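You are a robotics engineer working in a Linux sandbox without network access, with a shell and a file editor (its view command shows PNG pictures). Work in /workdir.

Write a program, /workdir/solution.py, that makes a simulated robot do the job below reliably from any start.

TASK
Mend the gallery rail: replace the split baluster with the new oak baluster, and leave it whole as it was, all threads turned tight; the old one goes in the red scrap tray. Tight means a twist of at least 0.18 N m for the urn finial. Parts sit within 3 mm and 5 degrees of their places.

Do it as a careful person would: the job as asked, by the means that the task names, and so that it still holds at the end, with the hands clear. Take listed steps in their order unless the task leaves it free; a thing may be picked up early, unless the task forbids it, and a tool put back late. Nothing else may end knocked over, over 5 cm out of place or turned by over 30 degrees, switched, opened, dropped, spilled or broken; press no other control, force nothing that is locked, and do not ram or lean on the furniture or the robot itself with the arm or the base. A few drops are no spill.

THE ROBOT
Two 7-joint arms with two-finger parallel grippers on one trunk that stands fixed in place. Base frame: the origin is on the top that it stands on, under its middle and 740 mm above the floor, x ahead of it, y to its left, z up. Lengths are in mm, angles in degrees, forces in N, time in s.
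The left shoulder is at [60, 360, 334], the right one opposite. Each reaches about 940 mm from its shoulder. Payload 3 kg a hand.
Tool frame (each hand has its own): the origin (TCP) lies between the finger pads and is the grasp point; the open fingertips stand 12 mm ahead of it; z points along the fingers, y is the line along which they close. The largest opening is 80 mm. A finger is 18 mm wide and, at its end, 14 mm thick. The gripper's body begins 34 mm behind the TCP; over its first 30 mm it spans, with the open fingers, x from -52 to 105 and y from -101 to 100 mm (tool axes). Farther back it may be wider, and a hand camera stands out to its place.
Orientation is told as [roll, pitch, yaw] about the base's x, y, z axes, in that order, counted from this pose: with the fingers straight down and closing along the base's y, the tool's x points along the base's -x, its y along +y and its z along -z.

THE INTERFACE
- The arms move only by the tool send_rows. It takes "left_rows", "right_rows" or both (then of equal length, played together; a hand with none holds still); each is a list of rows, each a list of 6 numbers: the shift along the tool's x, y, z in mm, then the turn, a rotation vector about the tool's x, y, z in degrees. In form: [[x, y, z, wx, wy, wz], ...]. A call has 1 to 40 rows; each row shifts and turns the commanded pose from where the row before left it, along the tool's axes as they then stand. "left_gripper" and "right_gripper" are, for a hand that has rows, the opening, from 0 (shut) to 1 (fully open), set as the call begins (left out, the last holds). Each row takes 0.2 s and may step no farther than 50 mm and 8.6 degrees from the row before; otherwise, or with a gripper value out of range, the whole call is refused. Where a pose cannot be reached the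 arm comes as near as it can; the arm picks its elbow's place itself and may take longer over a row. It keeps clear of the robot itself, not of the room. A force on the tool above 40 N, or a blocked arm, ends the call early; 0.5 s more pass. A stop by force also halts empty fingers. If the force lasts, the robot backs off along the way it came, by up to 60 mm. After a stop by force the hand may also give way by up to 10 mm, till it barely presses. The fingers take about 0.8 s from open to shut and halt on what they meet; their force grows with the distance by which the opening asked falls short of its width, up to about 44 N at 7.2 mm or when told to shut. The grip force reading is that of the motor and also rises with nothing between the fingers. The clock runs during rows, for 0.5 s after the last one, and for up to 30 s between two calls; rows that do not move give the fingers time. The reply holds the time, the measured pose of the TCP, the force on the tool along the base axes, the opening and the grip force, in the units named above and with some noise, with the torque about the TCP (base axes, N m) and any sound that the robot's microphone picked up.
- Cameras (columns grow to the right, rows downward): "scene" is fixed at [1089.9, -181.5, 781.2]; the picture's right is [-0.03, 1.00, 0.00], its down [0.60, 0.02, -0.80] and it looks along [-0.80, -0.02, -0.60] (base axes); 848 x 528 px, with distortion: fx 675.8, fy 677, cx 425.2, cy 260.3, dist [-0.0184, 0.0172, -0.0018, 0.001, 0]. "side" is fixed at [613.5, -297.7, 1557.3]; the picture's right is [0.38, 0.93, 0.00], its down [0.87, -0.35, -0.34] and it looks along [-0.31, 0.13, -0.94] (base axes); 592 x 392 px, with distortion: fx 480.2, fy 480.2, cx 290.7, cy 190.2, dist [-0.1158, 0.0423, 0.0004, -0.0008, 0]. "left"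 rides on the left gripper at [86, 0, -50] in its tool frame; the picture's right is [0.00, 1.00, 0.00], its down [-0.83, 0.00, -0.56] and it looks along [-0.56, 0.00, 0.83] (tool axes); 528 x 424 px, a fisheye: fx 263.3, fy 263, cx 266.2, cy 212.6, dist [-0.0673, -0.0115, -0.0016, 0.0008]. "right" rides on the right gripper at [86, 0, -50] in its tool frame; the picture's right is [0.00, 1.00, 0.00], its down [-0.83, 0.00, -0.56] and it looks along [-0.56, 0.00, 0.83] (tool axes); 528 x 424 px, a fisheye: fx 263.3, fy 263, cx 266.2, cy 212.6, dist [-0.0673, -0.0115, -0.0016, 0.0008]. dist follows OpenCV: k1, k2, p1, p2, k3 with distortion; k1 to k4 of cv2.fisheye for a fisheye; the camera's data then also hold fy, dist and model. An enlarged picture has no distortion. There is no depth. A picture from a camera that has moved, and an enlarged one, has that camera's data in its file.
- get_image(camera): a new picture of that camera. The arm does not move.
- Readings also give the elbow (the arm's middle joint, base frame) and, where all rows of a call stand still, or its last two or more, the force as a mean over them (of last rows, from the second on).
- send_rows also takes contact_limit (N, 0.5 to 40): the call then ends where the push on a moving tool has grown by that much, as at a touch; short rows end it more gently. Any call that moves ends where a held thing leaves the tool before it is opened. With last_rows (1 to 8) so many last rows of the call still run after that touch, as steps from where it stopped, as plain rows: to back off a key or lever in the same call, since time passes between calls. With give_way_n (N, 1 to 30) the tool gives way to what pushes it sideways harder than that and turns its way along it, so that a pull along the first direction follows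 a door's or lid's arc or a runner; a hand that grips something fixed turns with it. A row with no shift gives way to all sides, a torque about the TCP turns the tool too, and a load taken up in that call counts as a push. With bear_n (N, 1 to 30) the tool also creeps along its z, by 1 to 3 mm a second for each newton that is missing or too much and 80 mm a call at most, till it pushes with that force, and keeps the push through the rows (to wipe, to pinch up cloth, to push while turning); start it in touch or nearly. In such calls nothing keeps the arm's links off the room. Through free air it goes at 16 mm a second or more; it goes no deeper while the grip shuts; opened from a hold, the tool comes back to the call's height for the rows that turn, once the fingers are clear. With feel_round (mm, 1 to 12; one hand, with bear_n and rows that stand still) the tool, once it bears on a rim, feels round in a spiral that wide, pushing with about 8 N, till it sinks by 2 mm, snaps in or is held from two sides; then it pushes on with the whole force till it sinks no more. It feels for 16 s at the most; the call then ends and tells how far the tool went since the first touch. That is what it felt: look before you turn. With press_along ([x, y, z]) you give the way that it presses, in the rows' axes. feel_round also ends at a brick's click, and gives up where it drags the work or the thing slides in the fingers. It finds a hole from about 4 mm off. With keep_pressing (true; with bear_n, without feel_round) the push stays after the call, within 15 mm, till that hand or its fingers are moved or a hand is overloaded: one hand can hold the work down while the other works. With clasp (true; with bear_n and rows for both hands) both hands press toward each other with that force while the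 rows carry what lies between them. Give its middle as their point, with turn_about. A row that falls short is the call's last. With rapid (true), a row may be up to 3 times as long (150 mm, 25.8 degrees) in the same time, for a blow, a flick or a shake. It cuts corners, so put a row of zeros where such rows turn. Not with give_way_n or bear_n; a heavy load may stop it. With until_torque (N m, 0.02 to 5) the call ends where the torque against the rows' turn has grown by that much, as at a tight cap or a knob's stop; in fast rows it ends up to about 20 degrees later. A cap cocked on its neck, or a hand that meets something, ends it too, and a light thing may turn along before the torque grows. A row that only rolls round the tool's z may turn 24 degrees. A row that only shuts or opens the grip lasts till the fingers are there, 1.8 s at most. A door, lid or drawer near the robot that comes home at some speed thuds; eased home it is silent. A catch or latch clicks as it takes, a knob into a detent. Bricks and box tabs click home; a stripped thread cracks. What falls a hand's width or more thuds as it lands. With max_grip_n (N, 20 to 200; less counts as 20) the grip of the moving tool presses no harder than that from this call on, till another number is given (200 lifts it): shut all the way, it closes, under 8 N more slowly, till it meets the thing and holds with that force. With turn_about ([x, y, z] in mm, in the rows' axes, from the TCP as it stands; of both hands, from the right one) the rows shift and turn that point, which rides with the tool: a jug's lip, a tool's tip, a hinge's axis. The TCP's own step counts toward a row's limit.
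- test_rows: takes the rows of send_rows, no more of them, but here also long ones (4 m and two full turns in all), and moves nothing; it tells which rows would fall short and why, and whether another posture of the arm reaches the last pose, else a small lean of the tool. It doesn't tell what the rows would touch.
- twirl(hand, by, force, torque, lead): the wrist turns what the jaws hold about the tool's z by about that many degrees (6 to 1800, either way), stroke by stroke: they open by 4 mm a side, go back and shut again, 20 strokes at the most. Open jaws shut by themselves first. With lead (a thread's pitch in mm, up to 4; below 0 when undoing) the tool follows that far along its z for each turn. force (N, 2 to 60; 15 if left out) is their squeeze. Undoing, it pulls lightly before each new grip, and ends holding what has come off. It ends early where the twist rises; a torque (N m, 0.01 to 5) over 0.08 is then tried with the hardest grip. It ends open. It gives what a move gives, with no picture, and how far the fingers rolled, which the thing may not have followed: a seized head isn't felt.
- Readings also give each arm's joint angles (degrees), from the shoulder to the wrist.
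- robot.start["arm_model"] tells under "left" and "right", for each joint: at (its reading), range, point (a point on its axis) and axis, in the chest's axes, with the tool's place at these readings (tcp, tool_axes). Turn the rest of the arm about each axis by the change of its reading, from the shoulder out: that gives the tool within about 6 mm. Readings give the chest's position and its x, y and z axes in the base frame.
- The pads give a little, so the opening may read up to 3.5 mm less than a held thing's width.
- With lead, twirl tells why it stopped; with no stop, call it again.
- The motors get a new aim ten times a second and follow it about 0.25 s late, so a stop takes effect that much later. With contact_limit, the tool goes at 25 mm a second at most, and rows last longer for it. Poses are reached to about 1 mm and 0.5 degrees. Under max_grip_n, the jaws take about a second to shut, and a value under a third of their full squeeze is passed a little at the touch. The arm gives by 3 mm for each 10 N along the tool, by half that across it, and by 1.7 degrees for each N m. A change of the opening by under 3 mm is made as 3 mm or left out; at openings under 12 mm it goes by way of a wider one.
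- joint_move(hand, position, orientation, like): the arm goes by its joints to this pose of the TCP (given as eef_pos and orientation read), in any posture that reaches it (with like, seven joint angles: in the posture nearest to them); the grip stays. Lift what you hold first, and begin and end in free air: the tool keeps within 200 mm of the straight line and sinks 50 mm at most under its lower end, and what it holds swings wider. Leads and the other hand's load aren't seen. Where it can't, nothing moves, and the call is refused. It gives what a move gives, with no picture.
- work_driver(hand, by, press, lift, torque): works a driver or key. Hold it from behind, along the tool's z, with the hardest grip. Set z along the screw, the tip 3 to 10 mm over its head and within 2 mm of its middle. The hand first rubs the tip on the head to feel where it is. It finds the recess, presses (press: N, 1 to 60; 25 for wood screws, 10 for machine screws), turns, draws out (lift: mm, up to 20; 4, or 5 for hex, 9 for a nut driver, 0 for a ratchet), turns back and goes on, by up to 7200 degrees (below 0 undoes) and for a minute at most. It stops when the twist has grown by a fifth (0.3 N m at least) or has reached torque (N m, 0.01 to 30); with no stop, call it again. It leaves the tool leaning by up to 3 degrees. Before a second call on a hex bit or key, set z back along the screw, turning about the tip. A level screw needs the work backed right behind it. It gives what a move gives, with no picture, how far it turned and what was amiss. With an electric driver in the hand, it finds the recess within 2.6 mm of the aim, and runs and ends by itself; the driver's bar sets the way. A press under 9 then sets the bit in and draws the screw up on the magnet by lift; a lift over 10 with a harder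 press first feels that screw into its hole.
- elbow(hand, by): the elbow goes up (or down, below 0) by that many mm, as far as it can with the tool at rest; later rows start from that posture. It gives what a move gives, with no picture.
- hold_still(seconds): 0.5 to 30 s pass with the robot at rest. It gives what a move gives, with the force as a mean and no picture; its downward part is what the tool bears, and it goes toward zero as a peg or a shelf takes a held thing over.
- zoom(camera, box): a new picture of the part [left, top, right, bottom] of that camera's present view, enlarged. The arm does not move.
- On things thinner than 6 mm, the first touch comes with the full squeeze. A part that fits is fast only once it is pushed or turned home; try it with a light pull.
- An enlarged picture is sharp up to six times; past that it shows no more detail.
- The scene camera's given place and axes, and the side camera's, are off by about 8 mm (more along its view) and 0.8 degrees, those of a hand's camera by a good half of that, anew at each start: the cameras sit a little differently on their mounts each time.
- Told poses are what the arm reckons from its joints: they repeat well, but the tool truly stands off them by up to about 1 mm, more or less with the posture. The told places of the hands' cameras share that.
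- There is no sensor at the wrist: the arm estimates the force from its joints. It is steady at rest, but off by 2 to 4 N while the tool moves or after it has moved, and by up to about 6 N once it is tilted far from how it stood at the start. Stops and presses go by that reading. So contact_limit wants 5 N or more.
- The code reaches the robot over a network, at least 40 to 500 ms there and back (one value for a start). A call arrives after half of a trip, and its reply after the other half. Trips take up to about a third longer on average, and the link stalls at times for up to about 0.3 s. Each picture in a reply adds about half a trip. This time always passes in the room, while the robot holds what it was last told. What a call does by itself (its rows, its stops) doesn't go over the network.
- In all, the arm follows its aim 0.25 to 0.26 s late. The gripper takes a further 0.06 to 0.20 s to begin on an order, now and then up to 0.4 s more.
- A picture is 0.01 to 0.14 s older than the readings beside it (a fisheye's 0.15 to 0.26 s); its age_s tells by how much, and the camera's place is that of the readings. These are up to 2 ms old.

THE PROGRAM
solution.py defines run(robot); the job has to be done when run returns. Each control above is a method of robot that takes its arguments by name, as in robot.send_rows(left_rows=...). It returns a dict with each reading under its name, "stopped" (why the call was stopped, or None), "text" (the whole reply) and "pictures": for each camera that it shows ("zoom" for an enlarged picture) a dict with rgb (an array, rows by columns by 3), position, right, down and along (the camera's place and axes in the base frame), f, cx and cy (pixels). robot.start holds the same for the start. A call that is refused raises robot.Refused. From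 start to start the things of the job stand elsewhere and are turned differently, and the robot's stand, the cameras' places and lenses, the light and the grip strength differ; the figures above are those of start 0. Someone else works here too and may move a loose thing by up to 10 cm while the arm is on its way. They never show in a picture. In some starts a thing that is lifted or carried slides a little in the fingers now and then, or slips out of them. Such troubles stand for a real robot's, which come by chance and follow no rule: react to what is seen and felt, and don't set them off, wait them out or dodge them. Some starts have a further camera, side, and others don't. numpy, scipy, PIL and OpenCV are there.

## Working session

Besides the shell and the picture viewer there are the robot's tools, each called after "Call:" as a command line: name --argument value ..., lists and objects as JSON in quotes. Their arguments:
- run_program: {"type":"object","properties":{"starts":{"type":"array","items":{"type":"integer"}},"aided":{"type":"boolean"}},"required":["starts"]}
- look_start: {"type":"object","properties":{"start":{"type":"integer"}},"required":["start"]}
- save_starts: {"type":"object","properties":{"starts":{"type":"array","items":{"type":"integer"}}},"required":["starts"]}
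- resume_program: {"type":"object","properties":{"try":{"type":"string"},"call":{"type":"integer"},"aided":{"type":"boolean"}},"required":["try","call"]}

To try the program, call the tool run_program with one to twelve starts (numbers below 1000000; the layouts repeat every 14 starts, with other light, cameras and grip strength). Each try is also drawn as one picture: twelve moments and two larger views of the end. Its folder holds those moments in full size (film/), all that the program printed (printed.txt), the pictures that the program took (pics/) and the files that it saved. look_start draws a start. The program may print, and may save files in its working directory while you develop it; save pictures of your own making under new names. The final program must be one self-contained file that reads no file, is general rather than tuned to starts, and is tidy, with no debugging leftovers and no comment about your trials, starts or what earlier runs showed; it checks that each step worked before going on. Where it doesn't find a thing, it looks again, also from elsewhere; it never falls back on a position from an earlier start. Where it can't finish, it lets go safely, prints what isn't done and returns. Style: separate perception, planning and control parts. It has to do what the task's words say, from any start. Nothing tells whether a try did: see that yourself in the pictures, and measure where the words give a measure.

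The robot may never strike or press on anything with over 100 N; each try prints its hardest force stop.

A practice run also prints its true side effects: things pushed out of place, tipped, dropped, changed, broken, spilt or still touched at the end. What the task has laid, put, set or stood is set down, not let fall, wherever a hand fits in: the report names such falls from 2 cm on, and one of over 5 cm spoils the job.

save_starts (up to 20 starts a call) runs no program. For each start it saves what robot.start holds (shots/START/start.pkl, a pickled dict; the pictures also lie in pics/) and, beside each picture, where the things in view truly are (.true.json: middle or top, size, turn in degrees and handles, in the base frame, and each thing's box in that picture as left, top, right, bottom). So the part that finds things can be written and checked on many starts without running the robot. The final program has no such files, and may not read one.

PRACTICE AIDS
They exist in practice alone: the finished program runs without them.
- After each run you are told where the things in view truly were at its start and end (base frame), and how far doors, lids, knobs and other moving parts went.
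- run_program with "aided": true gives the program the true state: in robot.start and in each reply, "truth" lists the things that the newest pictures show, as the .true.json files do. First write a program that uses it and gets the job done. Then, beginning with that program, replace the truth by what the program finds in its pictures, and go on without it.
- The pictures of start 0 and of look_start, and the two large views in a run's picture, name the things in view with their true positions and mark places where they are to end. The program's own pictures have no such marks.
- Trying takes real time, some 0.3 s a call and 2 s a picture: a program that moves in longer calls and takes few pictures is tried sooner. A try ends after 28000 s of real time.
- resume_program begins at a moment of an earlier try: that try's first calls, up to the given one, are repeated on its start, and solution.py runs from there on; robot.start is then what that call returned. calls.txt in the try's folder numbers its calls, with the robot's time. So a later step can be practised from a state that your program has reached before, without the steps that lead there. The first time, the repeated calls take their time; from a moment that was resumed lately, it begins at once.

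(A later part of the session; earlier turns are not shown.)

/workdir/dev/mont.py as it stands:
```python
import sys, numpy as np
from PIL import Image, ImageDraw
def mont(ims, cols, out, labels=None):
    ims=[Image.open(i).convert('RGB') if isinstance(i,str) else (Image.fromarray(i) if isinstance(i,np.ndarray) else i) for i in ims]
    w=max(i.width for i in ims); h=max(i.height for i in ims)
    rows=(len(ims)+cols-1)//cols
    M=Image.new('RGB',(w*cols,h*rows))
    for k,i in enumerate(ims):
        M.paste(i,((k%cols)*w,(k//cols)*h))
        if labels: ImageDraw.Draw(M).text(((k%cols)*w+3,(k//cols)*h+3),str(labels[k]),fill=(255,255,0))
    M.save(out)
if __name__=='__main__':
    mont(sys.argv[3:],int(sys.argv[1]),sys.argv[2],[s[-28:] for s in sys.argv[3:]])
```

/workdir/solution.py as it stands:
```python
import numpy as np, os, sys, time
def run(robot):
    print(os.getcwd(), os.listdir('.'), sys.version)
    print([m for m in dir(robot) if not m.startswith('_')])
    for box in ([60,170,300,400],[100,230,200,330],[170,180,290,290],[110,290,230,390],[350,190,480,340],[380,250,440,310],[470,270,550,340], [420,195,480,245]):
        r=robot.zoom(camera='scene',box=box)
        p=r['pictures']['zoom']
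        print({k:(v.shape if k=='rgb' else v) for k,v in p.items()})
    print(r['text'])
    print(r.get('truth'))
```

View /workdir/dev/view/a.png

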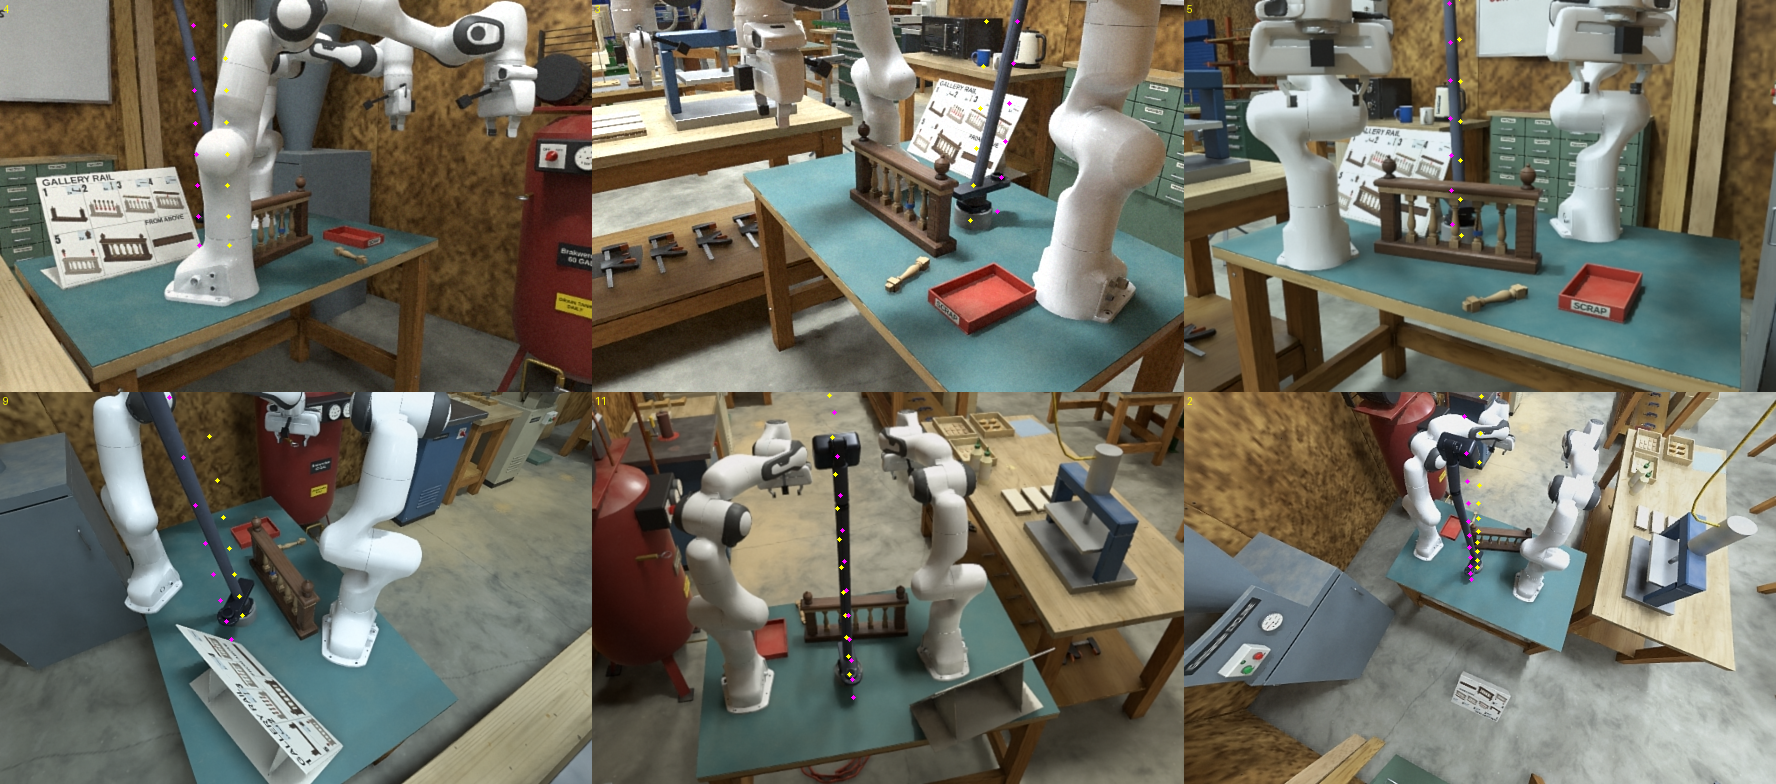

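```bash
cd /workdir/dev; cat > base.py <<'E'
import numpy as np, cv2, time, pickle
from scipy.spatial.transform import Rotation as Rot
R0=np.diag([-1.,1.,-1.])
def rpy2R(o): return Rot.from_euler('xyz',o,degrees=True).as_matrix()@R0
def R2rpy(R): return Rot.from_matrix(R@R0.T).as_euler('xyz',degrees=True)
def down(yaw): return rpy2R([0,0,yaw])
def rv(v): return Rot.from_rotvec(v,degrees=True).as_matrix()
def logR(R): return Rot.from_matrix(R).as_rotvec(degrees=True)
class B:
    def __init__(s,robot):
        s.r=robot; s.last=robot.start; s.n=0
    def call(s,name,quiet=False,**kw):
        t=time.time()
        r=getattr(s.r,name)(**kw); s.n+=1
        if 'left_eef_pos' in r and 'right_eef_pos' in r: s.last=r
        else: s.last={**s.last,**r}
        if not quiet:
            k={a:b for a,b in kw.items() if 'rows' not in a}
            h=kw.get('hand') or ('left' if 'left_rows' in kw else 'right')
            print(f'#{s.n}',name,k,f'[{time.time()-t:.1f}s]',list(r.get('pictures',{})),'STOP' if r['stopped'] else '',r['stopped'] or '')
            if h+'_eef_pos' in r:
                print('    t',r['time_s'],'p',r[h+'_eef_pos'],'o',r[h+'_orientation'],'F',r[h+'_contact_force'],'M',r[h+'_moment'],'w',r[h+'_gripper_width'],r[h+'_grip_force'],'q',r[h+'_joint angles'])
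            extra=[l for l in r['text'].split('\n') if not l.startswith(('left_','right_','time_s','chest'))]
            if extra: print('    >>',' | '.join(extra))
        return r
    def pose(s,h): return np.array(s.last[h+'_eef_pos']),rpy2R(s.last[h+'_orientation'])
    def rows(s,p0,Ra,p1,Rb,step=30,turn=7):
        w=logR(Ra.T@Rb); d=np.array(p1)-p0
        n=max(1,int(np.ceil(max(np.linalg.norm(d)/step,np.linalg.norm(w)/turn))))
        out=[];R=Ra
        for i in range(n):
            out.append([float(x) for x in (*(R.T@d/n),*(w/n))]); R=R@rv(w/n)
        return out
    def go(s,h,p,R=None,step=30,turn=7,grip=None,still=0,**kw):
        p0,Ra=s.pose(h); R=Ra if R is None else R
        rows=s.rows(p0,Ra,p,R,step,turn)+[[0]*6]*still
        if grip is not None: kw[h+'_gripper']=grip
        for i in range(0,len(rows),40):
            r=s.call('send_rows',**{h+'_rows':rows[i:i+40]},**kw)
            if r['stopped']: break
        return r
    def grip(s,h,g,**kw): return s.call('send_rows',**{h+'_rows':[[0]*6],h+'_gripper':g},**kw)
def truth(r,name): return [t for t in r['truth'] if t['name']==name]
E
cat > e1.py <<'E'
def run(robot):
    b=B(robot); h='left'
    f=np.array([373.,180.,214.])
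    b.go(h,f+[0,0,100],down(0))
    print(b.last['text'])
    b.go(h,f+[0,0,100],down(0))
    b.go(h,f+[0,0,100],down(0))
    b.call('send_rows',left_rows=[[0]*6]*3)
    b.call('get_image',camera='left')
    b.call('zoom',camera='left',box=[200,130,330,240])
    b.go(h,f+[0,0,0],down(0),step=15)
    b.call('zoom',camera='left',box=[170,200,360,400])
    b.grip(h,0,max_grip_n=30)
    b.call('zoom',camera='left',box=[170,200,360,400])
    for k in range(3):
        r=b.call('twirl',hand=h,by=-720,lead=-1.25,force=30,torque=0.6)
        print(truth(r,'urn finial') if 'truth' in r else None)
        r=b.call('zoom',camera='left',box=[170,200,360,400])
        print(truth(r,'urn finial'))
        if b.last['left_gripper_width']<36: break
E
cat base.py e1.py > ../solution.py
```

```text
(no output)
```

Call:
run_program --starts '[7]' --aided true

```text
start 7: the program ran to its end; ended at 210 s after 16 calls; force stops 0; side effects: none; picture: runs/003_start7/film.png
truly, at the start (base frame, mm): gallery base rail middle [258.0, 57.0, 95.0], turned 47.0 degrees; oak baluster middle [182.0, -25.0, 90.0], turned 47.0 degrees; oak baluster middle [220.0, 16.0, 90.0], turned 47.0 degrees; oak baluster middle [258.0, 57.0, 90.0], turned 47.0 degrees; oak baluster middle [451.0, 34.0, 11.0], turned 58.0 degrees; oak baluster middle [335.0, 139.0, 90.0], turned 47.0 degrees; mortised sub rail middle [258.0, 57.0, 157.0], turned 47.0 degrees; molded top rail middle [258.0, 57.0, 173.0], turned 47.0 degrees; urn finial middle [144.0, -66.0, 209.0], turned 47.0 degrees; urn finial middle [373.0, 180.0, 209.0], turned 47.0 degrees; split baluster middle [297.0, 98.0, 90.0], turned 47.0 degrees; red scrap tray top [559.0, 247.0, 4.0], turned 45.0 degrees
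truly, at the end (base frame, mm): gallery base rail middle [258.0, 57.0, 95.0], turned 47.0 degrees; oak baluster middle [181.0, -25.0, 90.0], turned 47.0 degrees; oak baluster middle [219.0, 16.0, 90.0], turned 47.0 degrees; oak baluster middle [258.0, 57.0, 90.0], turned 47.0 degrees; oak baluster middle [451.0, 34.0, 11.0], turned 58.0 degrees; oak baluster middle [334.0, 139.0, 90.0], turned 47.0 degrees; mortised sub rail middle [258.0, 57.0, 157.0], turned 47.0 degrees; molded top rail middle [258.0, 57.0, 173.0], turned 47.0 degrees; urn finial middle [143.0, -66.0, 209.0], turned 47.0 degrees; urn finial middle [372.0, 180.0, 215.0], turned 47.0 degrees; split baluster middle [296.0, 98.0, 90.0], turned 47.0 degrees; red scrap tray top [559.0, 247.0, 4.0], turned 45.0 degrees; red scrap tray middle [559.0, 247.0, 15.0], turned 45.0 degrees
'name': 'urn finial', 'centre': [373.0, 180.0, 211.0], 'size': [34.0, 34.0, 55.0], 'yaw': 46.0, 'tilt': 0, 'foot_top_z': [184.0, 239.0]}]
#12 zoom {'camera': 'left', 'box': [170, 200, 360, 400]} [0.7s] ['zoom']  
    >> 1.90 times; it has an f, cx and cy of its own
[{'name': 'urn finial', 'centre': [144.0, -66.0, 209.0], 'size': [34.0, 34.0, 55.0], 'yaw': 47.0, 'tilt': 0, 'foot_top_z': [182.0, 237.0]}, {'name': 'urn finial', 'centre': [373.0, 180.0, 211.0], 'size': [34.0, 34.0, 55.0], 'yaw': 46.0, 'tilt': 0, 'foot_top_z': [184.0, 239.0]}]
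#13 twirl {'hand': 'left', 'by': -720, 'lead': -1.25, 'force': 30, 'torque': 0.6} [28.5s] []  
    t 142.7 p [372.7, 179.9, 218.5] o [-0.6, -0.1, 1.2] F [0.2, 2.0, -0.7] M [-0.18, 0.02, 0.08] w 51.9 0.0 q [9.2, -24.2, 22.5, 160.7, 14.1, 42.2, 20.6]
    >> fingers rolled: -720.0 | strokes: 6
[{'name': 'urn finial', 'centre': [144.0, -66.0, 209.0], 'size': [34.0, 34.0, 55.0], 'yaw': 47.0, 'tilt': 0, 'foot_top_z': [182.0, 237.0]}, {'name': 'urn finial', 'centre': [372.0, 180.0, 213.0], 'size': [34.0, 34.0, 55.0], 'yaw': 46.0, 'tilt': 0, 'foot_top_z': [186.0, 241.0]}]
#14 zoom {'camera': 'left', 'box': [170, 200, 360, 400]} [0.7s] ['zoom']  
    >> 1.90 times; it has an f, cx and cy of its own
[{'name': 'urn finial', 'centre': [144.0, -66.0, 209.0], 'size': [34.0, 34.0, 55.0], 'yaw': 47.0, 'tilt': 0, 'foot_top_z': [182.0, 237.0]}, {'name': 'urn finial', 'centre': [372.0, 180.0, 213.0], 'size': [34.0, 34.0, 55.0], 'yaw': 46.0, 'tilt': 0, 'foot_top_z': [186.0, 241.0]}]
#15 twirl {'hand': 'left', 'by': -720, 'lead': -1.25, 'force': 30, 'torque': 0.6} [28.9s] []  
    t 210.2 p [371.9, 180.3, 221.2] o [-0.3, -0.1, 1.4] F [1.1, 1.4, -0.3] M [-0.16, 0.07, 0.0] w 51.9 0.0 q [5.4, -25.3, 26.8, 160.4, 16.6, 43.4, 19.1]
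    >> fingers rolled: -720.0 | strokes: 6
[{'name': 'urn finial', 'centre': [143.0, -66.0, 209.0], 'size': [34.0, 34.0, 55.0], 'yaw': 47.0, 'tilt': 0, 'foot_top_z': [182.0, 237.0]}, {'name': 'urn finial', 'centre': [372.0, 180.0, 215.0], 'size': [34.0, 34.0, 55.0], 'yaw': 47.0, 'tilt': 0, 'foot_top_z': [188.0, 243.0]}]
#16 zoom {'camera': 'left', 'box': [170, 200, 360, 400]} [0.8s] ['zoom']  
    >> 1.90 times; it has an f, cx and cy of its own
[{'name': 'urn finial', 'centre': [143.0, -66.0, 209.0], 'size': [34.0, 34.0, 55.0], 'yaw': 47.0, 'tilt': 0, 'foot_top_z': [182.0, 237.0]}, {'name': 'urn finial', 'centre': [372.0, 180.0, 215.0], 'size': [34.0, 34.0, 55.0], 'yaw': 47.0, 'tilt': 0, 'foot_top_z': [188.0, 243.0]}]
```

```bash
cd /workdir; grep -v "^\[{" runs/003_start7/printed.txt | cut -c1-330 | head -60; ls runs/003_start7/pics | grep png; python3 dev/mont.py 2 dev/view/a.png $(ls runs/003_start7/pics/*.png | tail -n +5 | head -4)
```

```text
#1 send_rows {} [0.6s] []  
    t 2.6 p [372.7, 179.4, 314.1] o [0.1, -0.1, 0.0] F [-0.5, 1.3, -0.5] M [-0.04, -0.11, -0.09] w 80.0 0.1 q [12.0, -33.8, 17.3, 152.7, 10.8, 60.3, 21.1]
    >> left joints allow a turn about the tool's z of: [290.0, -130.0]
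time_s: 2.6
left_eef_pos: [372.7, 179.4, 314.1]
left_orientation: [0.1, -0.1, 0.0]
left_contact_force: [-0.5, 1.3, -0.5]
left_moment: [-0.04, -0.11, -0.09]
left_gripper_width: 80.0
left_grip_force: 0.1
left_joint angles: [12.0, -33.8, 17.3, 152.7, 10.8, 60.3, 21.1]
left_elbow: [-53.0, 359.0, 640.0]
right_eef_pos: [551.7, -131.9, 467.6]
right_orientation: [0.0, 0.0, 0.0]
right_contact_force: [0.3, -0.4, -0.3]
right_moment: [0.03, 0.04, 0.0]
right_gripper_width: 80.0
right_grip_force: 0.1
right_joint angles: [20.0, -3.7, 4.7, 102.9, 0.3, 80.8, 24.6]
right_elbow: [115.0, -333.2, 654.8]
left joints allow a turn about the tool's z of: [290.0, -130.0]
chest position: [0.1, 0.1, 334.2]
chest axes: [[1.0, 0.0, 0.0], [0.0, 1.0, 0.0], [0.0, 0.0, 1.0]]
#2 send_rows {} [0.2s] []  
    t 3.5 p [373.0, 179.6, 314.4] o [0.0, 0.0, 0.0] F [-0.6, 0.9, -0.8] M [-0.01, -0.11, -0.09] w 80.0 0.1 q [12.0, -33.8, 17.1, 152.7, 10.9, 60.4, 20.9]
    >> left joints allow a turn about the tool's z of: [290.0, -130.0]
#3 send_rows {} [0.2s] []  
    t 4.4 p [373.3, 180.6, 314.3] o [0.0, 0.0, 0.0] F [0.5, 1.5, -0.7] M [-0.11, -0.05, -0.11] w 80.0 0.1 q [11.9, -33.9, 17.0, 152.7, 10.8, 60.4, 20.8]
    >> left joints allow a turn about the tool's z of: [290.0, -130.0]
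#4 send_rows {} [0.3s] []  
    t 5.7 p [373.3, 180.5, 314.3] o [0.0, 0.0, 0.0] F [0.6, 1.4, -0.6] M [-0.1, -0.04, -0.11] w 80.0 0.0 q [11.9, -33.9, 17.0, 152.7, 10.8, 60.4, 20.8]
    >> left joints allow a turn about the tool's z of: [290.0, -130.0]
#5 get_image {'camera': 'left'} [0.9s] ['left']  
    >> taken
#6 zoom {'camera': 'left', 'box': [200, 130, 330, 240]} [0.4s] ['zoom']  
    >> 3.80 times; it has an f, cx and cy of its own
#7 send_rows {} [0.4s] []  
    t 8.2 p [373.2, 179.6, 213.8] o [0.0, 0.0, 0.0] F [-0.3, 2.3, 1.8] M [-0.26, -0.07, -0.06] w 80.0 0.0 q [11.6, -22.7, 20.0, 160.7, 11.5, 41.4, 21.5]
    >> left joints allow a turn about the tool's z of: [280.0, -130.0]
#8 zoom {'camera': 'left', 'box': [170, 200, 360, 400]} [0.4s] ['zoom']  
    >> 1.90 times; it has an f, cx and cy of its own
#9 send_rows {'left_gripper': 0, 'max_grip_n': 30} [0.7s] []  
    t 10.5 p [373.1, 179.7, 213.9] o [0.0, 0.0, 0.0] F [-0.7, 2.3, 1.3] M [-0.25, -0.1, -0.08] w 33.5 28.5 q [11.7, -22.8, 20.0, 160.7, 11.5, 41.3, 21.5]
    >> left joints allow a turn about the tool's z of: [280.0, -130.0]
#10 zoom {'camera': 'left', 'box': [170, 200, 360, 400]} [0.5s] ['zoom']  
    >> 1.90 times; it has an f, cx and cy of its own
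#11 twirl {'hand': 'left', 'by': -720, 'lead': -1.25, 'force': 30, 'torque': 0.6} [31.3s] []  
    t 76.7 p [372.8, 180.0, 216.4] o [-0.7, -0.1, 0.4] F [0.0, 2.3, -0.1] M [-0.32, 0.05, -0.14] w 51.9 0.0 q [8.3, -23.9, 23.5, 160.8, 14.9, 41.8, 19.2]
    >> fingers rolled: -720.0 | strokes: 6
#12 zoom {'camera': 'left', 'box': [170, 200, 360, 400]} [0.7s] ['zoom']  
    >> 1.90 times; it has an f, cx and cy of its own
#13 twirl {'hand': 'left', 'by': -720, 'lead': -1.25, 'force': 30, 'torque': 0.6} [28.5s] []  
    t 142.7 p [372.7, 179.9, 218.5] o [-0.6, -0.1, 1.2] F [0.2, 2.0, -0.7] M [-0.18, 0.02, 0.08] w 51.9 0.0 q [9.2, -24.2, 22.5, 160.7, 14.1, 42.2, 20.6]
    >> fingers rolled: -720.0 | strokes: 6
#14 zoom {'camera': 'left', 'box': [170, 200, 360, 400]} [0.7s] ['zoom']  
    >> 1.90 times; it has an f, cx and cy of its own
#15 twirl {'hand': 'left', 'by': -720, 'lead': -1.25, 'force': 30, 'torque': 0.6} [28.9s] []  
    t 210.2 p [371.9, 180.3, 221.2] o [-0.3, -0.1, 1.4] F [1.1, 1.4, -0.3] M [-0.16, 0.07, 0.0] w 51.9 0.0 q [5.4, -25.3, 26.8, 160.4, 16.6, 43.4, 19.1]
    >> fingers rolled: -720.0 | strokes: 6
#16 zoom {'camera': 'left', 'box': [170, 200, 360, 400]} [0.8s] ['zoom']  
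000_left.png
000_right.png
000_scene.png
000_side.png
006_left.png
007_zoom.png
009_zoom.png
011_zoom.png
014_zoom.png
017_zoom.png
020_zoom.png
```

View /workdir/dev/view/a.png

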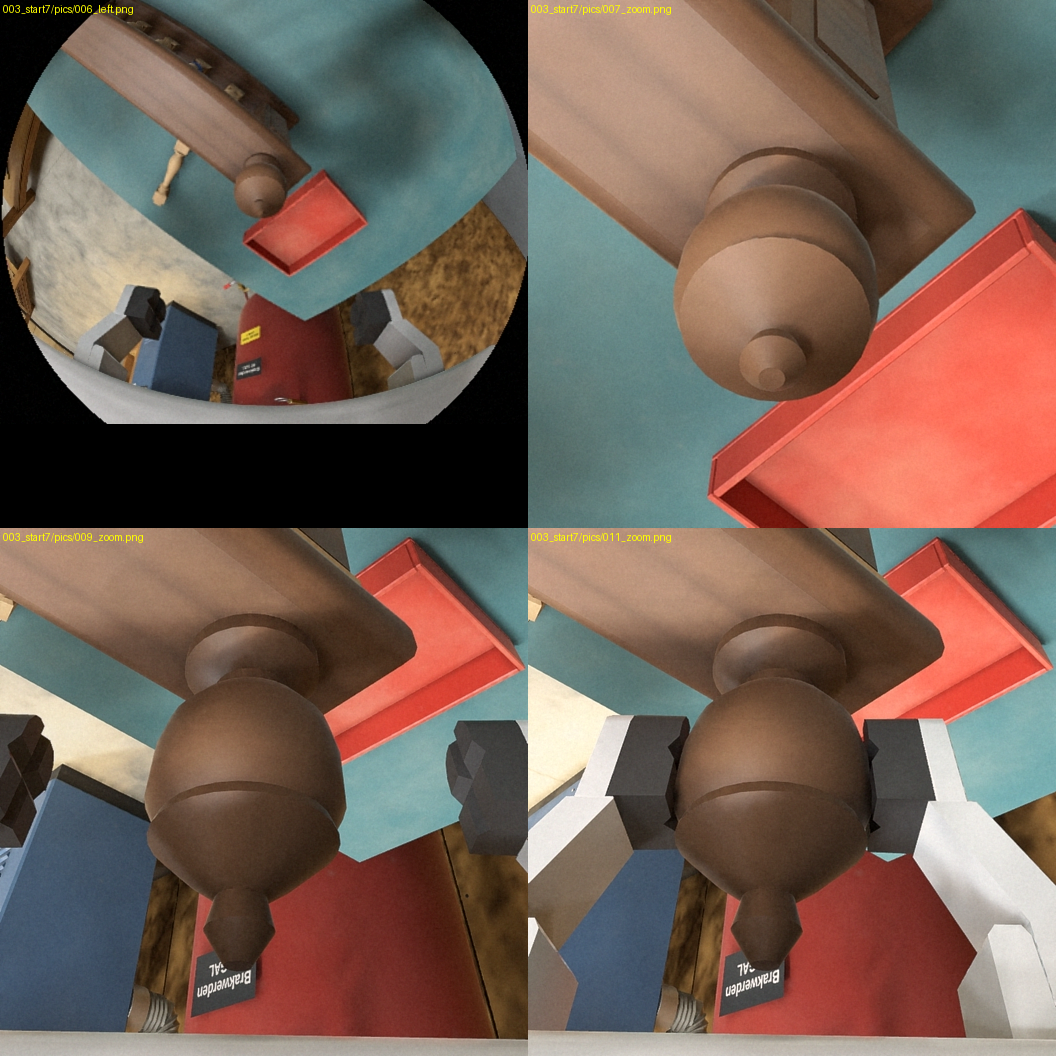

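```bash
cd /workdir/dev; cat > e2.py <<'E'
def show(r):
    print('   TRUTH',[(t['name'][:9],t['centre'],t['yaw'],t['tilt']) for t in r['truth'] if 'centre' in t])
def run(robot):
    b=B(robot); h='left'
    print(list(robot.start))
    r=b.call('twirl',hand=h,by=-720,lead=-1.0,force=30,torque=0.6); show(r)
    r=b.call('zoom',camera='left',box=[170,200,360,400])
    p,R=b.pose(h)
    b.go(h,p+[0,0,40],down(0),step=10)
    r=b.call('zoom',camera='left',box=[190,170,340,370]); show(r)
    b.go(h,[400,400,260],down(0))
    b.go(h,[400,400,50],down(0))
    b.go(h,[400,400,25],down(0),step=2,contact_limit=6)
    b.grip(h,0.8)
    b.go(h,[400,400,150],down(0))
    r=b.call('zoom',camera='left',box=[190,100,340,270]); show(r)
    b.go(h,[400,400,320],down(0))
    f=np.array([143.5,-66,214.])
    b.go(h,[300,50,320],down(0))
    b.go(h,f+[0,0,90],down(-43))
    r=b.call('get_image',camera='left')
    b.go(h,f,down(-43),step=15)
    r=b.call('twirl',hand=h,by=-1800,lead=-1.0,force=30,torque=0.6); show(r)
    r=b.call('twirl',hand=h,by=-1200,lead=-1.0,force=30,torque=0.6); show(r)
    r=b.call('get_image',camera='scene'); show(r)
E
cat base.py e2.py > ../solution.py; cat ../runs/003_start7/calls.txt | tail -3
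```

```text
14 142.8 s zoom
15 210.2 s twirl
16 210.3 s zoom
```

Call:
resume_program --try "003_start7" --call 15 --aided true

```text
start 7: the program ran to its end; ended at 369 s after 18 calls; force stops 0; side effects: none; picture: runs/004_start7/film.png
truly, at the start (base frame, mm): gallery base rail middle [258.0, 57.0, 95.0], turned 47.0 degrees; oak baluster middle [182.0, -25.0, 90.0], turned 47.0 degrees; oak baluster middle [220.0, 16.0, 90.0], turned 47.0 degrees; oak baluster middle [258.0, 57.0, 90.0], turned 47.0 degrees; oak baluster middle [451.0, 34.0, 11.0], turned 58.0 degrees; oak baluster middle [335.0, 139.0, 90.0], turned 47.0 degrees; mortised sub rail middle [258.0, 57.0, 157.0], turned 47.0 degrees; molded top rail middle [258.0, 57.0, 173.0], turned 47.0 degrees; urn finial middle [144.0, -66.0, 209.0], turned 47.0 degrees; urn finial middle [373.0, 180.0, 209.0], turned 47.0 degrees; split baluster middle [297.0, 98.0, 90.0], turned 47.0 degrees; red scrap tray top [559.0, 247.0, 4.0], turned 45.0 degrees
truly, at the end (base frame, mm): gallery base rail middle [257.0, 57.0, 95.0], turned 47.0 degrees; oak baluster middle [181.0, -25.0, 90.0], turned 47.0 degrees; oak baluster middle [219.0, 16.0, 90.0], turned 47.0 degrees; oak baluster middle [257.0, 57.0, 90.0], turned 47.0 degrees; oak baluster middle [451.0, 34.0, 11.0], turned 58.0 degrees; oak baluster middle [334.0, 139.0, 90.0], turned 47.0 degrees; mortised sub rail middle [257.0, 57.0, 157.0], turned 47.0 degrees; molded top rail middle [257.0, 57.0, 173.0], turned 47.0 degrees; urn finial middle [143.0, -66.0, 214.0], turned 139.0 degrees; urn finial middle [400.0, 400.0, 28.0], turned 45.0 degrees; split baluster middle [295.0, 98.0, 90.0], turned 47.0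 degrees; red scrap tray top [559.0, 247.0, 4.0], turned 45.0 degrees; leaflet middle [-208.0, 29.0, 133.0], turned 47.0 degrees
0.5, 4.0, -1.0] M [-0.48, -0.01, 0.06] w 63.6 0.1 q [14.5, -19.7, 65.8, 146.9, 26.1, 44.5, 16.8]
    >> left joints allow a turn about the tool's z of: [240.0, -80.0]
#16 twirl {'hand': 'left', 'by': -1800, 'lead': -1.0, 'force': 30, 'torque': 0.6} [32.5s] []  
    t 306.1 p [143.0, -66.1, 215.8] o [-0.2, -0.1, 17.6] F [-0.6, 3.5, 0.5] M [-0.31, -0.07, -0.09] w 51.9 0.1 q [24.8, -15.4, 55.4, 147.6, 18.7, 42.6, 82.9]
    >> fingers rolled: -780.0 | strokes: 5
   TRUTH [('gallery b', [257.0, 57.0, 95.0], 47.0, 0), ('oak balus', [181.0, -25.0, 90.0], 47.0, 0), ('oak balus', [219.0, 16.0, 90.0], 47.0, 0), ('oak balus', [257.0, 57.0, 90.0], 47.0, 0), ('oak balus', [451.0, 34.0, 11.0], 58.0, 90), ('oak balus', [334.0, 139.0, 90.0], 47.0, 0), ('mortised ', [257.0, 57.0, 157.0], 47.0, 0), ('molded to', [257.0, 57.0, 173.0], 47.0, 0), ('urn finia', [143.0, -66.0, 212.0], 108.0, 0), ('urn finia', [400.0, 400.0, 28.0], 45.0, 0), ('split bal', [295.0, 98.0, 90.0], 47.0, 0), ('leaflet', [-208.0, 29.0, 133.0], 47.0, 0)]
#17 twirl {'hand': 'left', 'by': -1200, 'lead': -1.0, 'force': 30, 'torque': 0.6} [30.7s] []  
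    t 369.0 p [143.3, -65.8, 217.4] o [0.7, -0.6, 48.6] F [0.6, 0.9, -0.7] M [-0.03, 0.12, 0.16] w 51.9 0.0 q [26.3, -14.5, 53.6, 146.9, 16.8, 43.9, 115.1]
    >> fingers rolled: -750.0 | strokes: 5
   TRUTH [('gallery b', [257.0, 57.0, 95.0], 47.0, 0), ('oak balus', [181.0, -25.0, 90.0], 47.0, 0), ('oak balus', [219.0, 16.0, 90.0], 47.0, 0), ('oak balus', [257.0, 57.0, 90.0], 47.0, 0), ('oak balus', [451.0, 34.0, 11.0], 58.0, 90), ('oak balus', [334.0, 139.0, 90.0], 47.0, 0), ('mortised ', [257.0, 57.0, 157.0], 47.0, 0), ('molded to', [257.0, 57.0, 173.0], 47.0, 0), ('urn finia', [143.0, -66.0, 214.0], 139.0, 0), ('urn finia', [400.0, 400.0, 28.0], 45.0, 0), ('split bal', [295.0, 98.0, 90.0], 47.0, 0), ('leaflet', [-208.0, 29.0, 133.0], 47.0, 0)]
#18 get_image {'camera': 'scene'} [1.0s] ['scene']  
    >> taken
   TRUTH [('gallery b', [257.0, 57.0, 95.0], 47.0, 0), ('oak balus', [181.0, -25.0, 90.0], 47.0, 0), ('oak balus', [219.0, 16.0, 90.0], 47.0, 0), ('oak balus', [257.0, 57.0, 90.0], 47.0, 0), ('oak balus', [451.0, 34.0, 11.0], 58.0, 90), ('oak balus', [334.0, 139.0, 90.0], 47.0, 0), ('mortised ', [257.0, 57.0, 157.0], 47.0, 0), ('molded to', [257.0, 57.0, 173.0], 47.0, 0), ('urn finia', [143.0, -66.0, 214.0], 139.0, 0), ('urn finia', [400.0, 400.0, 28.0], 45.0, 0), ('split bal', [295.0, 98.0, 90.0], 47.0, 0), ('leaflet', [-208.0, 29.0, 133.0], 47.0, 0)]
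```

```bash
cd /workdir; grep -v "TRUTH\|joints allow" runs/004_start7/printed.txt | cut -c1-250 | head -32; cat runs/004_start7/calls.txt | tail -20;  ls runs/004_start7/pics | grep png; python3 dev/mont.py 3 dev/view/a.png $(ls runs/004_start7/pics/*zoom*.png | tail -n 3 )
```

```text
['stopped', 'text', 'time_s', 'left_eef_pos', 'left_orientation', 'left_contact_force', 'left_mean force', 'left_moment', 'left_gripper_width', 'left_grip_force', 'left_joint angles', 'left_elbow', 'right_eef_pos', 'right_orientation', 'right_contact
#1 twirl {'hand': 'left', 'by': -720, 'lead': -1.0, 'force': 30, 'torque': 0.6} [4.4s] [] STOP it has come off its thread and is still held
    t 218.3 p [372.1, 180.1, 225.6] o [0.1, 0.3, 111.4] F [0.6, 0.6, 0.2] M [-0.08, 0.09, -0.1] w 33.5 28.6 q [-18.1, -35.2, 51.5, 158.5, 35.9, 51.0, 114.6]
    >> fingers rolled: -110.0 | strokes: 2 | stopped: it has come off its thread and is still held
#2 zoom {'camera': 'left', 'box': [170, 200, 360, 400]} [0.7s] ['zoom']  
    >> 1.90 times; it has an f, cx and cy of its own
#3 send_rows {} [1.5s] []  
    t 222.4 p [372.2, 180.2, 266.5] o [-0.1, 0.1, 0.4] F [1.4, 0.9, -0.4] M [-0.09, 0.14, -0.1] w 33.5 29.0 q [3.3, -31.6, 27.2, 157.0, 17.6, 53.0, 16.6]
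#4 zoom {'camera': 'left', 'box': [190, 170, 340, 370]} [0.8s] ['zoom']  
    >> 2.20 times; it has an f, cx and cy of its own
#5 send_rows {} [1.0s] []  
    t 225.1 p [400.2, 401.1, 259.5] o [0.1, 0.0, -0.1] F [0.3, 0.9, -1.0] M [-0.01, -0.13, -0.06] w 33.5 28.9 q [-13.1, -31.6, 6.6, 160.8, 4.4, 50.7, -10.4]
#6 send_rows {} [0.8s] []  
    t 227.2 p [401.1, 399.0, 50.5] o [0.0, 0.0, -0.2] F [0.1, 0.4, -0.8] M [-0.01, -0.03, -0.03] w 33.5 28.6 q [-13.1, 9.9, 4.5, 164.4, -7.7, 5.8, -1.2]
#7 send_rows {'contact_limit': 6} [1.0s] [] STOP stopped in row 10 (left hand): the force on the tool changed by as much as was asked; the commanded pose now lies on the row's line, as far along as the tool got
    t 229.9 p [400.1, 399.6, 33.3] o [0.0, 0.0, -0.3] F [0.4, 0.0, -0.5] M [0.13, -0.02, -0.09] w 33.5 29.0 q [-10.7, 14.1, 1.6, 163.5, -9.4, 2.5, 0.0]
#8 send_rows {'left_gripper': 0.8} [0.3s] []  
    t 231.2 p [400.2, 399.7, 33.3] o [0.0, 0.0, -0.2] F [0.4, 0.0, -0.2] M [0.13, -0.02, -0.09] w 63.6 0.1 q [-10.7, 14.1, 1.6, 163.5, -9.4, 2.5, 0.0]
#9 send_rows {} [0.3s] []  
    t 232.7 p [399.2, 400.4, 150.2] o [0.0, -0.1, 0.3] F [-0.6, 2.0, 0.9] M [-0.22, -0.12, -0.02] w 63.6 0.0 q [-15.0, -14.1, 9.5, 166.6, 5.0, 27.3, -10.0]
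#10 zoom {'camera': 'left', 'box': [190, 100, 340, 270]} [0.5s] ['zoom']  
    >> 2.81 times; it has an f, cx and cy of its own
#11 send_rows {} [0.5s] []  
    t 234.8 p [400.3, 399.5, 319.9] o [0.0, -0.1, 0.3] F [-0.1, 2.1, -1.6] M [-0.28, -0.06, -0.15] w 63.6 0.0 q [-13.7, -36.9, 6.7, 155.0, 4.6, 61.7, -10.2]
#12 send_rows {} [1.0s] []  
    t 238.0 p [298.1, 50.3, 320.1] o [0.1, 0.0, -0.2] F [-0.1, 0.4, -0.2] M [-0.05, -0.02, -0.15] w 63.6 0.0 q [6.0, -36.7, 42.7, 146.4, 26.5, 64.9, 30.4]
#13 send_rows {} [0.5s] []  
    t 240.1 p [143.3, -65.4, 304.1] o [0.1, -0.1, -43.3] F [-0.9, 3.6, -1.0] M [-0.22, -0.08, -0.04] w 63.6 0.0 q [21.7, -30.4, 53.8, 140.8, 27.6, 61.3, 14.0]
#14 get_image {'camera': 'left'} [0.5s] ['left']  
    >> taken
#15 send_rows {} [0.5s] []  
    t 242.4 p [143.3, -66.5, 213.7] o [0.0, 0.0, -43.1] F [0.5, 4.0, -1.0] M [-0.48, -0.01, 0.06] w 63.6 0.1 q [14.5, -19.7, 65.8, 146.9, 26.1, 44.5, 16.8]
14 142.8 s zoom
15 210.2 s twirl
16 218.3 s twirl
17 218.4 s zoom
18 222.4 s send_rows
19 222.6 s zoom
20 225.1 s send_rows
21 227.2 s send_rows
22 229.9 s send_rows
23 231.2 s send_rows
24 232.7 s send_rows
25 232.8 s zoom
26 234.8 s send_rows
27 238.0 s send_rows
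28 240.1 s send_rows
29 240.3 s get_image
30 242.4 s send_rows
31 306.1 s twirl
32 369.0 s twirl
33 369.2 s get_image
022_zoom.png
025_zoom.png
031_zoom.png
036_left.png
042_scene.png
```

View /workdir/dev/view/a.png

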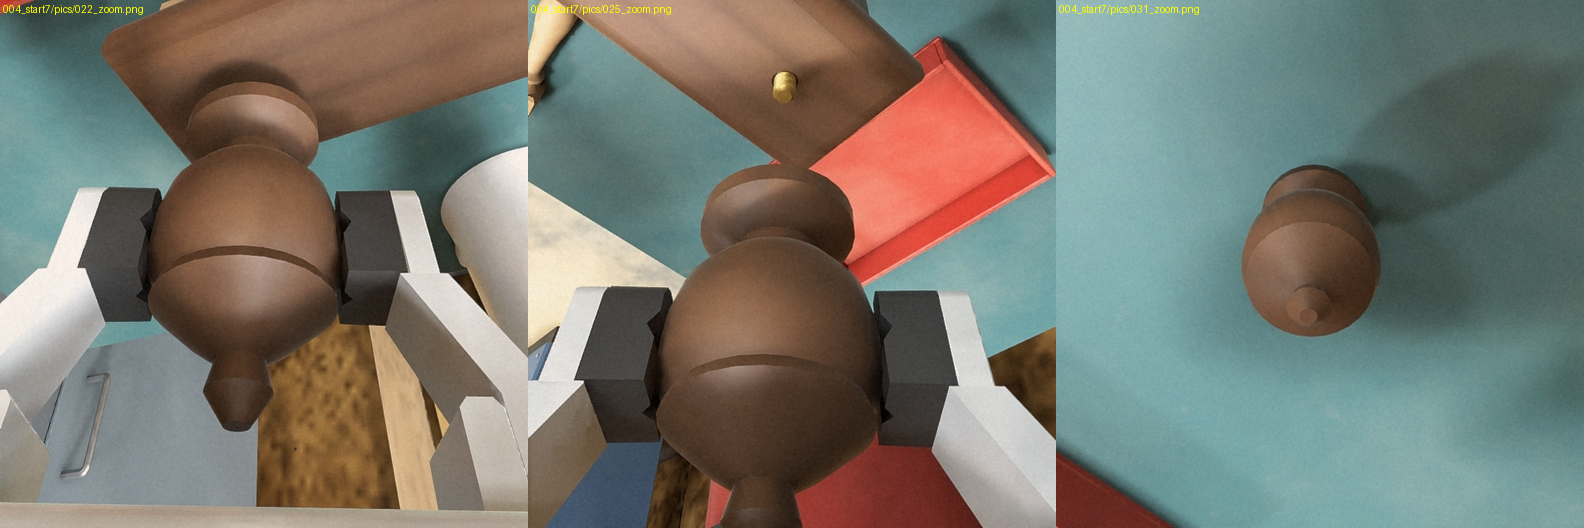

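```bash
cd /workdir/dev; cat >> base.py <<'E'
def show(r):
    if 'truth' in r: print('   TRUTH',' '.join(f"{t['name'][:7]}{[int(v) for v in t['centre']]}/{t['yaw']:.0f}/{t['tilt']:.0f}".replace(' ','') for t in r['truth'] if 'centre' in t))
def proj(p,P):
    P=np.asarray(P,float)
    R=np.array([p['right'],p['down'],p['along']])
    c=(P-p['position'])@R.T
    x,y,z=c[...,0],c[...,1],c[...,2]
    m=p.get('model'); fy=p.get('fy',p['f'])
    if m=='fisheye':
        r=np.hypot(x,y); th=np.arctan2(r,z); k=p['dist']; t2=th*th
        td=th*(1+t2*(k[0]+t2*(k[1]+t2*(k[2]+t2*k[3]))))
        s=td/np.maximum(r,1e-9); u,v=x*s,y*s
    else:
        u,v=x/z,y/z
    return np.stack([u*p['f']+p['cx'],v*fy+p['cy']],-1)
def zoomat(b,h,P,half=44):
    p,R=b.pose(h)
    cam=dict(position=p+R@[86,0,-50],right=R@[0,1,0],down=R@[-.8267,0,-.5626],along=R@[-.5626,0,.8267],f=263.3,cx=266.2,cy=212.6,model='fisheye',dist=[-0.0673, -0.0115, -0.0016, 0.0008])
    u,v=proj(cam,P); u=int(np.clip(u,half,528-half)); v=int(np.clip(v,half,424-half))
    return b.call('zoom',camera=h,box=[u-half,v-half,u+half,v+half])
E
cat > e3.py <<'E'
def run(robot):
    b=B(robot); h='left'
    for k in range(3):
        r=b.call('twirl',hand=h,by=-1200,lead=-1.0,force=30,torque=0.6); show(r)
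        if r['stopped']: break
    p,R=b.pose(h)
    b.go(h,p+[0,0,40],R,step=10)
    b.go(h,[300,200,270],down(0))
    b.go(h,[470,470,260],down(0))
    b.go(h,[470,470,45],down(0))
    b.go(h,[470,470,25],down(0),step=2,contact_limit=6)
    b.grip(h,1)
    b.go(h,[470,470,280],down(0))
    c=np.array([257.3,57,0]); u=np.array([.682,.731,0]); n=np.array([-.731,.682,0]); Z=np.array([0,0,1.])
    b.go(h,c+Z*260,down(47))
    b.call('get_image',camera='left')
    b.go(h,c+Z*176,down(47),step=15)
    b.grip(h,0,max_grip_n=200)
    b.call('get_image',camera='left')
    for s in (-1,1): zoomat(b,h,c+u*168*s+Z*185)
    b.go(h,c+Z*216,down(47),step=4,still=2)
    r=b.call('get_image',camera='left'); show(r)
    for s in (-1,1): zoomat(b,h,c+u*168*s+Z*185)
    b.go(h,c+Z*240,down(47))
    d=c+n*110+u*100
    b.go(h,d+Z*240,down(47))
    b.go(h,d+Z*25,down(47))
    b.go(h,d+Z*5,down(47),step=2,contact_limit=8)
    b.grip(h,1)
    b.go(h,d+Z*260,down(47))
    r=b.call('get_image',camera='left'); show(r)
    b.go(h,c+Z*230,down(47))
    r=b.call('get_image',camera='left'); show(r)
    for s in (-168,-112,-56,0): zoomat(b,h,c+u*s+Z*164)
    b.go(h,c+Z*160,down(47),step=15)
    b.grip(h,0)
    r=b.call('get_image',camera='left'); show(r)
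    for s in (-168,-56): zoomat(b,h,c+u*s+Z*164)
    b.go(h,c+Z*210,down(47),step=4,still=2)
    r=b.call('get_image',camera='left'); show(r)
    for s in (-168,-56): zoomat(b,h,c+u*s+Z*185)
    d=c-n*90
    b.go(h,d+Z*220,down(47))
    b.go(h,d+Z*25,down(47))
    b.go(h,d+Z*5,down(47),step=2,contact_limit=8)
    b.grip(h,.7)
    b.go(h,d+Z*260,down(47))
    s=c+u*56
    b.go(h,s+Z*220,down(137-180))
    r=b.call('get_image',camera='left'); show(r)
    zoomat(b,h,s+Z*150); zoomat(b,h,s+Z*60);  zoomat(b,h,c+u*168+Z*170)
    b.go(h,s+Z*220,down(47))
    zoomat(b,h,s+Z*150)
    b.go(h,s+Z*142,down(47),step=15)
    b.grip(h,0)
    b.go(h,s+Z*190,down(47),step=4)
    r=b.call('get_image',camera='scene'); show(r)
E
cat base.py e3.py > ../solution.py; cat > log.sh <<'E'
#!/bin/bash
grep -v "joints allow\|times; it has\|>> taken" /workdir/runs/$1*/printed.txt | cut -c1-${2:-220}
E
chmod +x log.sh
```

```text
(no output)
```

Call:
resume_program --try "004_start7" --call 32 --aided true

```text
start 7: the program ran to its end; ended at 504 s after 59 calls; force stops 1, the hardest at 40 N; side effects: gallery split is still touched; picture: runs/005_start7/film.png
truly, at the start (base frame, mm): gallery base rail middle [258.0, 57.0, 95.0], turned 47.0 degrees; oak baluster middle [182.0, -25.0, 90.0], turned 47.0 degrees; oak baluster middle [220.0, 16.0, 90.0], turned 47.0 degrees; oak baluster middle [258.0, 57.0, 90.0], turned 47.0 degrees; oak baluster middle [451.0, 34.0, 11.0], turned 58.0 degrees; oak baluster middle [335.0, 139.0, 90.0], turned 47.0 degrees; mortised sub rail middle [258.0, 57.0, 157.0], turned 47.0 degrees; molded top rail middle [258.0, 57.0, 173.0], turned 47.0 degrees; urn finial middle [144.0, -66.0, 209.0], turned 47.0 degrees;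 urn finial middle [373.0, 180.0, 209.0], turned 47.0 degrees; split baluster middle [297.0, 98.0, 90.0], turned 47.0 degrees; red scrap tray top [559.0, 247.0, 4.0], turned 45.0 degrees
truly, at the end (base frame, mm): gallery base rail middle [258.0, 57.0, 95.0], turned 47.0 degrees; oak baluster middle [181.0, -25.0, 90.0], turned 47.0 degrees; oak baluster middle [219.0, 16.0, 90.0], turned 47.0 degrees; oak baluster middle [258.0, 57.0, 90.0], turned 47.0 degrees; oak baluster middle [454.0, 32.0, 11.0], turned 58.0 degrees; oak baluster middle [334.0, 139.0, 90.0], turned 47.0 degrees; mortised sub rail middle [325.0, 1.0, 7.0], turned 57.0 degrees; molded top rail middle [240.0, 210.0, 9.0], turned 47.0 degrees; urn finial middle [471.0, 470.0, 28.0], turned 90.0 degrees; urn finial middle [400.0, 400.0, 28.0], turned 45.0 degrees; split baluster middle [296.0, 98.0, 137.0], turned 47.0 degrees; red scrap tray top [559.0, 247.0, 4.0], turned 45.0 degrees; red scrap tray middle [559.0, 247.0, 15.0], turned 45.0 degrees
about the tool's z of: [260.0, -160.0] | stops so far: 1, the hardest at 40 N
#50 get_image {'camera': 'left'} [0.5s] ['left']  
    >> taken
   TRUTH gallery[258,57,95]/47/0 oakbal[181,-25,90]/47/0 oakbal[219,16,90]/47/0 oakbal[258,57,90]/47/0 oakbal[454,32,11]/58/90 oakbal[334,139,90]/47/0 mortise[325,1,7]/57/0 molded[240,210,9]/47/0 urnfin[471,470,28]/90/0 urnfin[400,400,28]/45/0 splitb[296,98,90]/47/0 redscr[559,247,15]/45/0
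#51 zoom {'camera': 'left', 'box': [220, 175, 308, 263]} [0.4s] ['zoom']  
    >> 5.84 times; it has an f, cx and cy of its own
#52 zoom {'camera': 'left', 'box': [221, 113, 309, 201]} [0.4s] ['zoom']  
    >> 5.51 times; it has an f, cx and cy of its own
#53 zoom {'camera': 'left', 'box': [400, 191, 488, 279]} [0.4s] ['zoom']  
    >> 2.65 times; it has an f, cx and cy of its own
#54 send_rows {} [0.8s] []  
    t 497.4 p [295.7, 97.9, 219.5] o [-0.1, -0.2, 47.3] F [-0.8, 0.9, 1.7] M [-0.12, -0.15, -0.02] w 55.8 0.0 q [-16.4, -55.9, 67.8, 157.3, 56.5, 66.4, 53.8]
    >> left joints allow a turn about the tool's z of: [350.0, -70.0] | stops so far: 1, the hardest at 40 N
#55 zoom {'camera': 'left', 'box': [222, 174, 310, 262]} [0.5s] ['zoom']  
    >> 5.84 times; it has an f, cx and cy of its own
#56 send_rows {} [0.5s] []  
    t 499.5 p [295.3, 97.6, 142.4] o [0.0, -0.1, 47.1] F [0.8, 2.1, -1.7] M [-0.14, 0.17, -0.02] w 55.8 0.1 q [-23.9, -49.2, 84.0, 158.9, 67.6, 54.4, 49.4]
    >> left joints allow a turn about the tool's z of: [290.0, -70.0] | stops so far: 1, the hardest at 40 N
#57 send_rows {'left_gripper': 0} [0.5s] []  
    t 500.7 p [295.3, 97.7, 142.5] o [0.4, 0.2, 47.1] F [1.1, 1.2, -0.3] M [-0.1, 0.17, -0.04] w 21.4 37.3 q [-24.2, -48.9, 83.9, 158.7, 67.2, 54.8, 49.4]
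    >> left joints allow a turn about the tool's z of: [290.0, -70.0] | stops so far: 1, the hardest at 40 N
#58 send_rows {} [1.7s] []  
    t 503.8 p [294.8, 97.5, 190.1] o [-0.1, -0.1, 46.6] F [-0.5, 1.0, -0.7] M [0.05, -0.09, -0.14] w 21.4 36.8 q [-18.1, -53.4, 73.2, 158.5, 60.6, 61.9, 51.9]
    >> left joints allow a turn about the tool's z of: [300.0, -70.0] | stops so far: 1, the hardest at 40 N
#59 get_image {'camera': 'scene'} [1.0s] ['scene']  
    >> taken
   TRUTH gallery[258,57,95]/47/0 oakbal[181,-25,90]/47/0 oakbal[219,16,90]/47/0 oakbal[258,57,90]/47/0 oakbal[454,32,11]/58/90 oakbal[334,139,90]/47/0 mortise[325,1,7]/57/0 molded[240,210,9]/47/0 urnfin[471,470,28]/90/0 urnfin[400,400,28]/45/0 splitb[296,98,137]/47/1 redscr[559,247,15]/45/0
```

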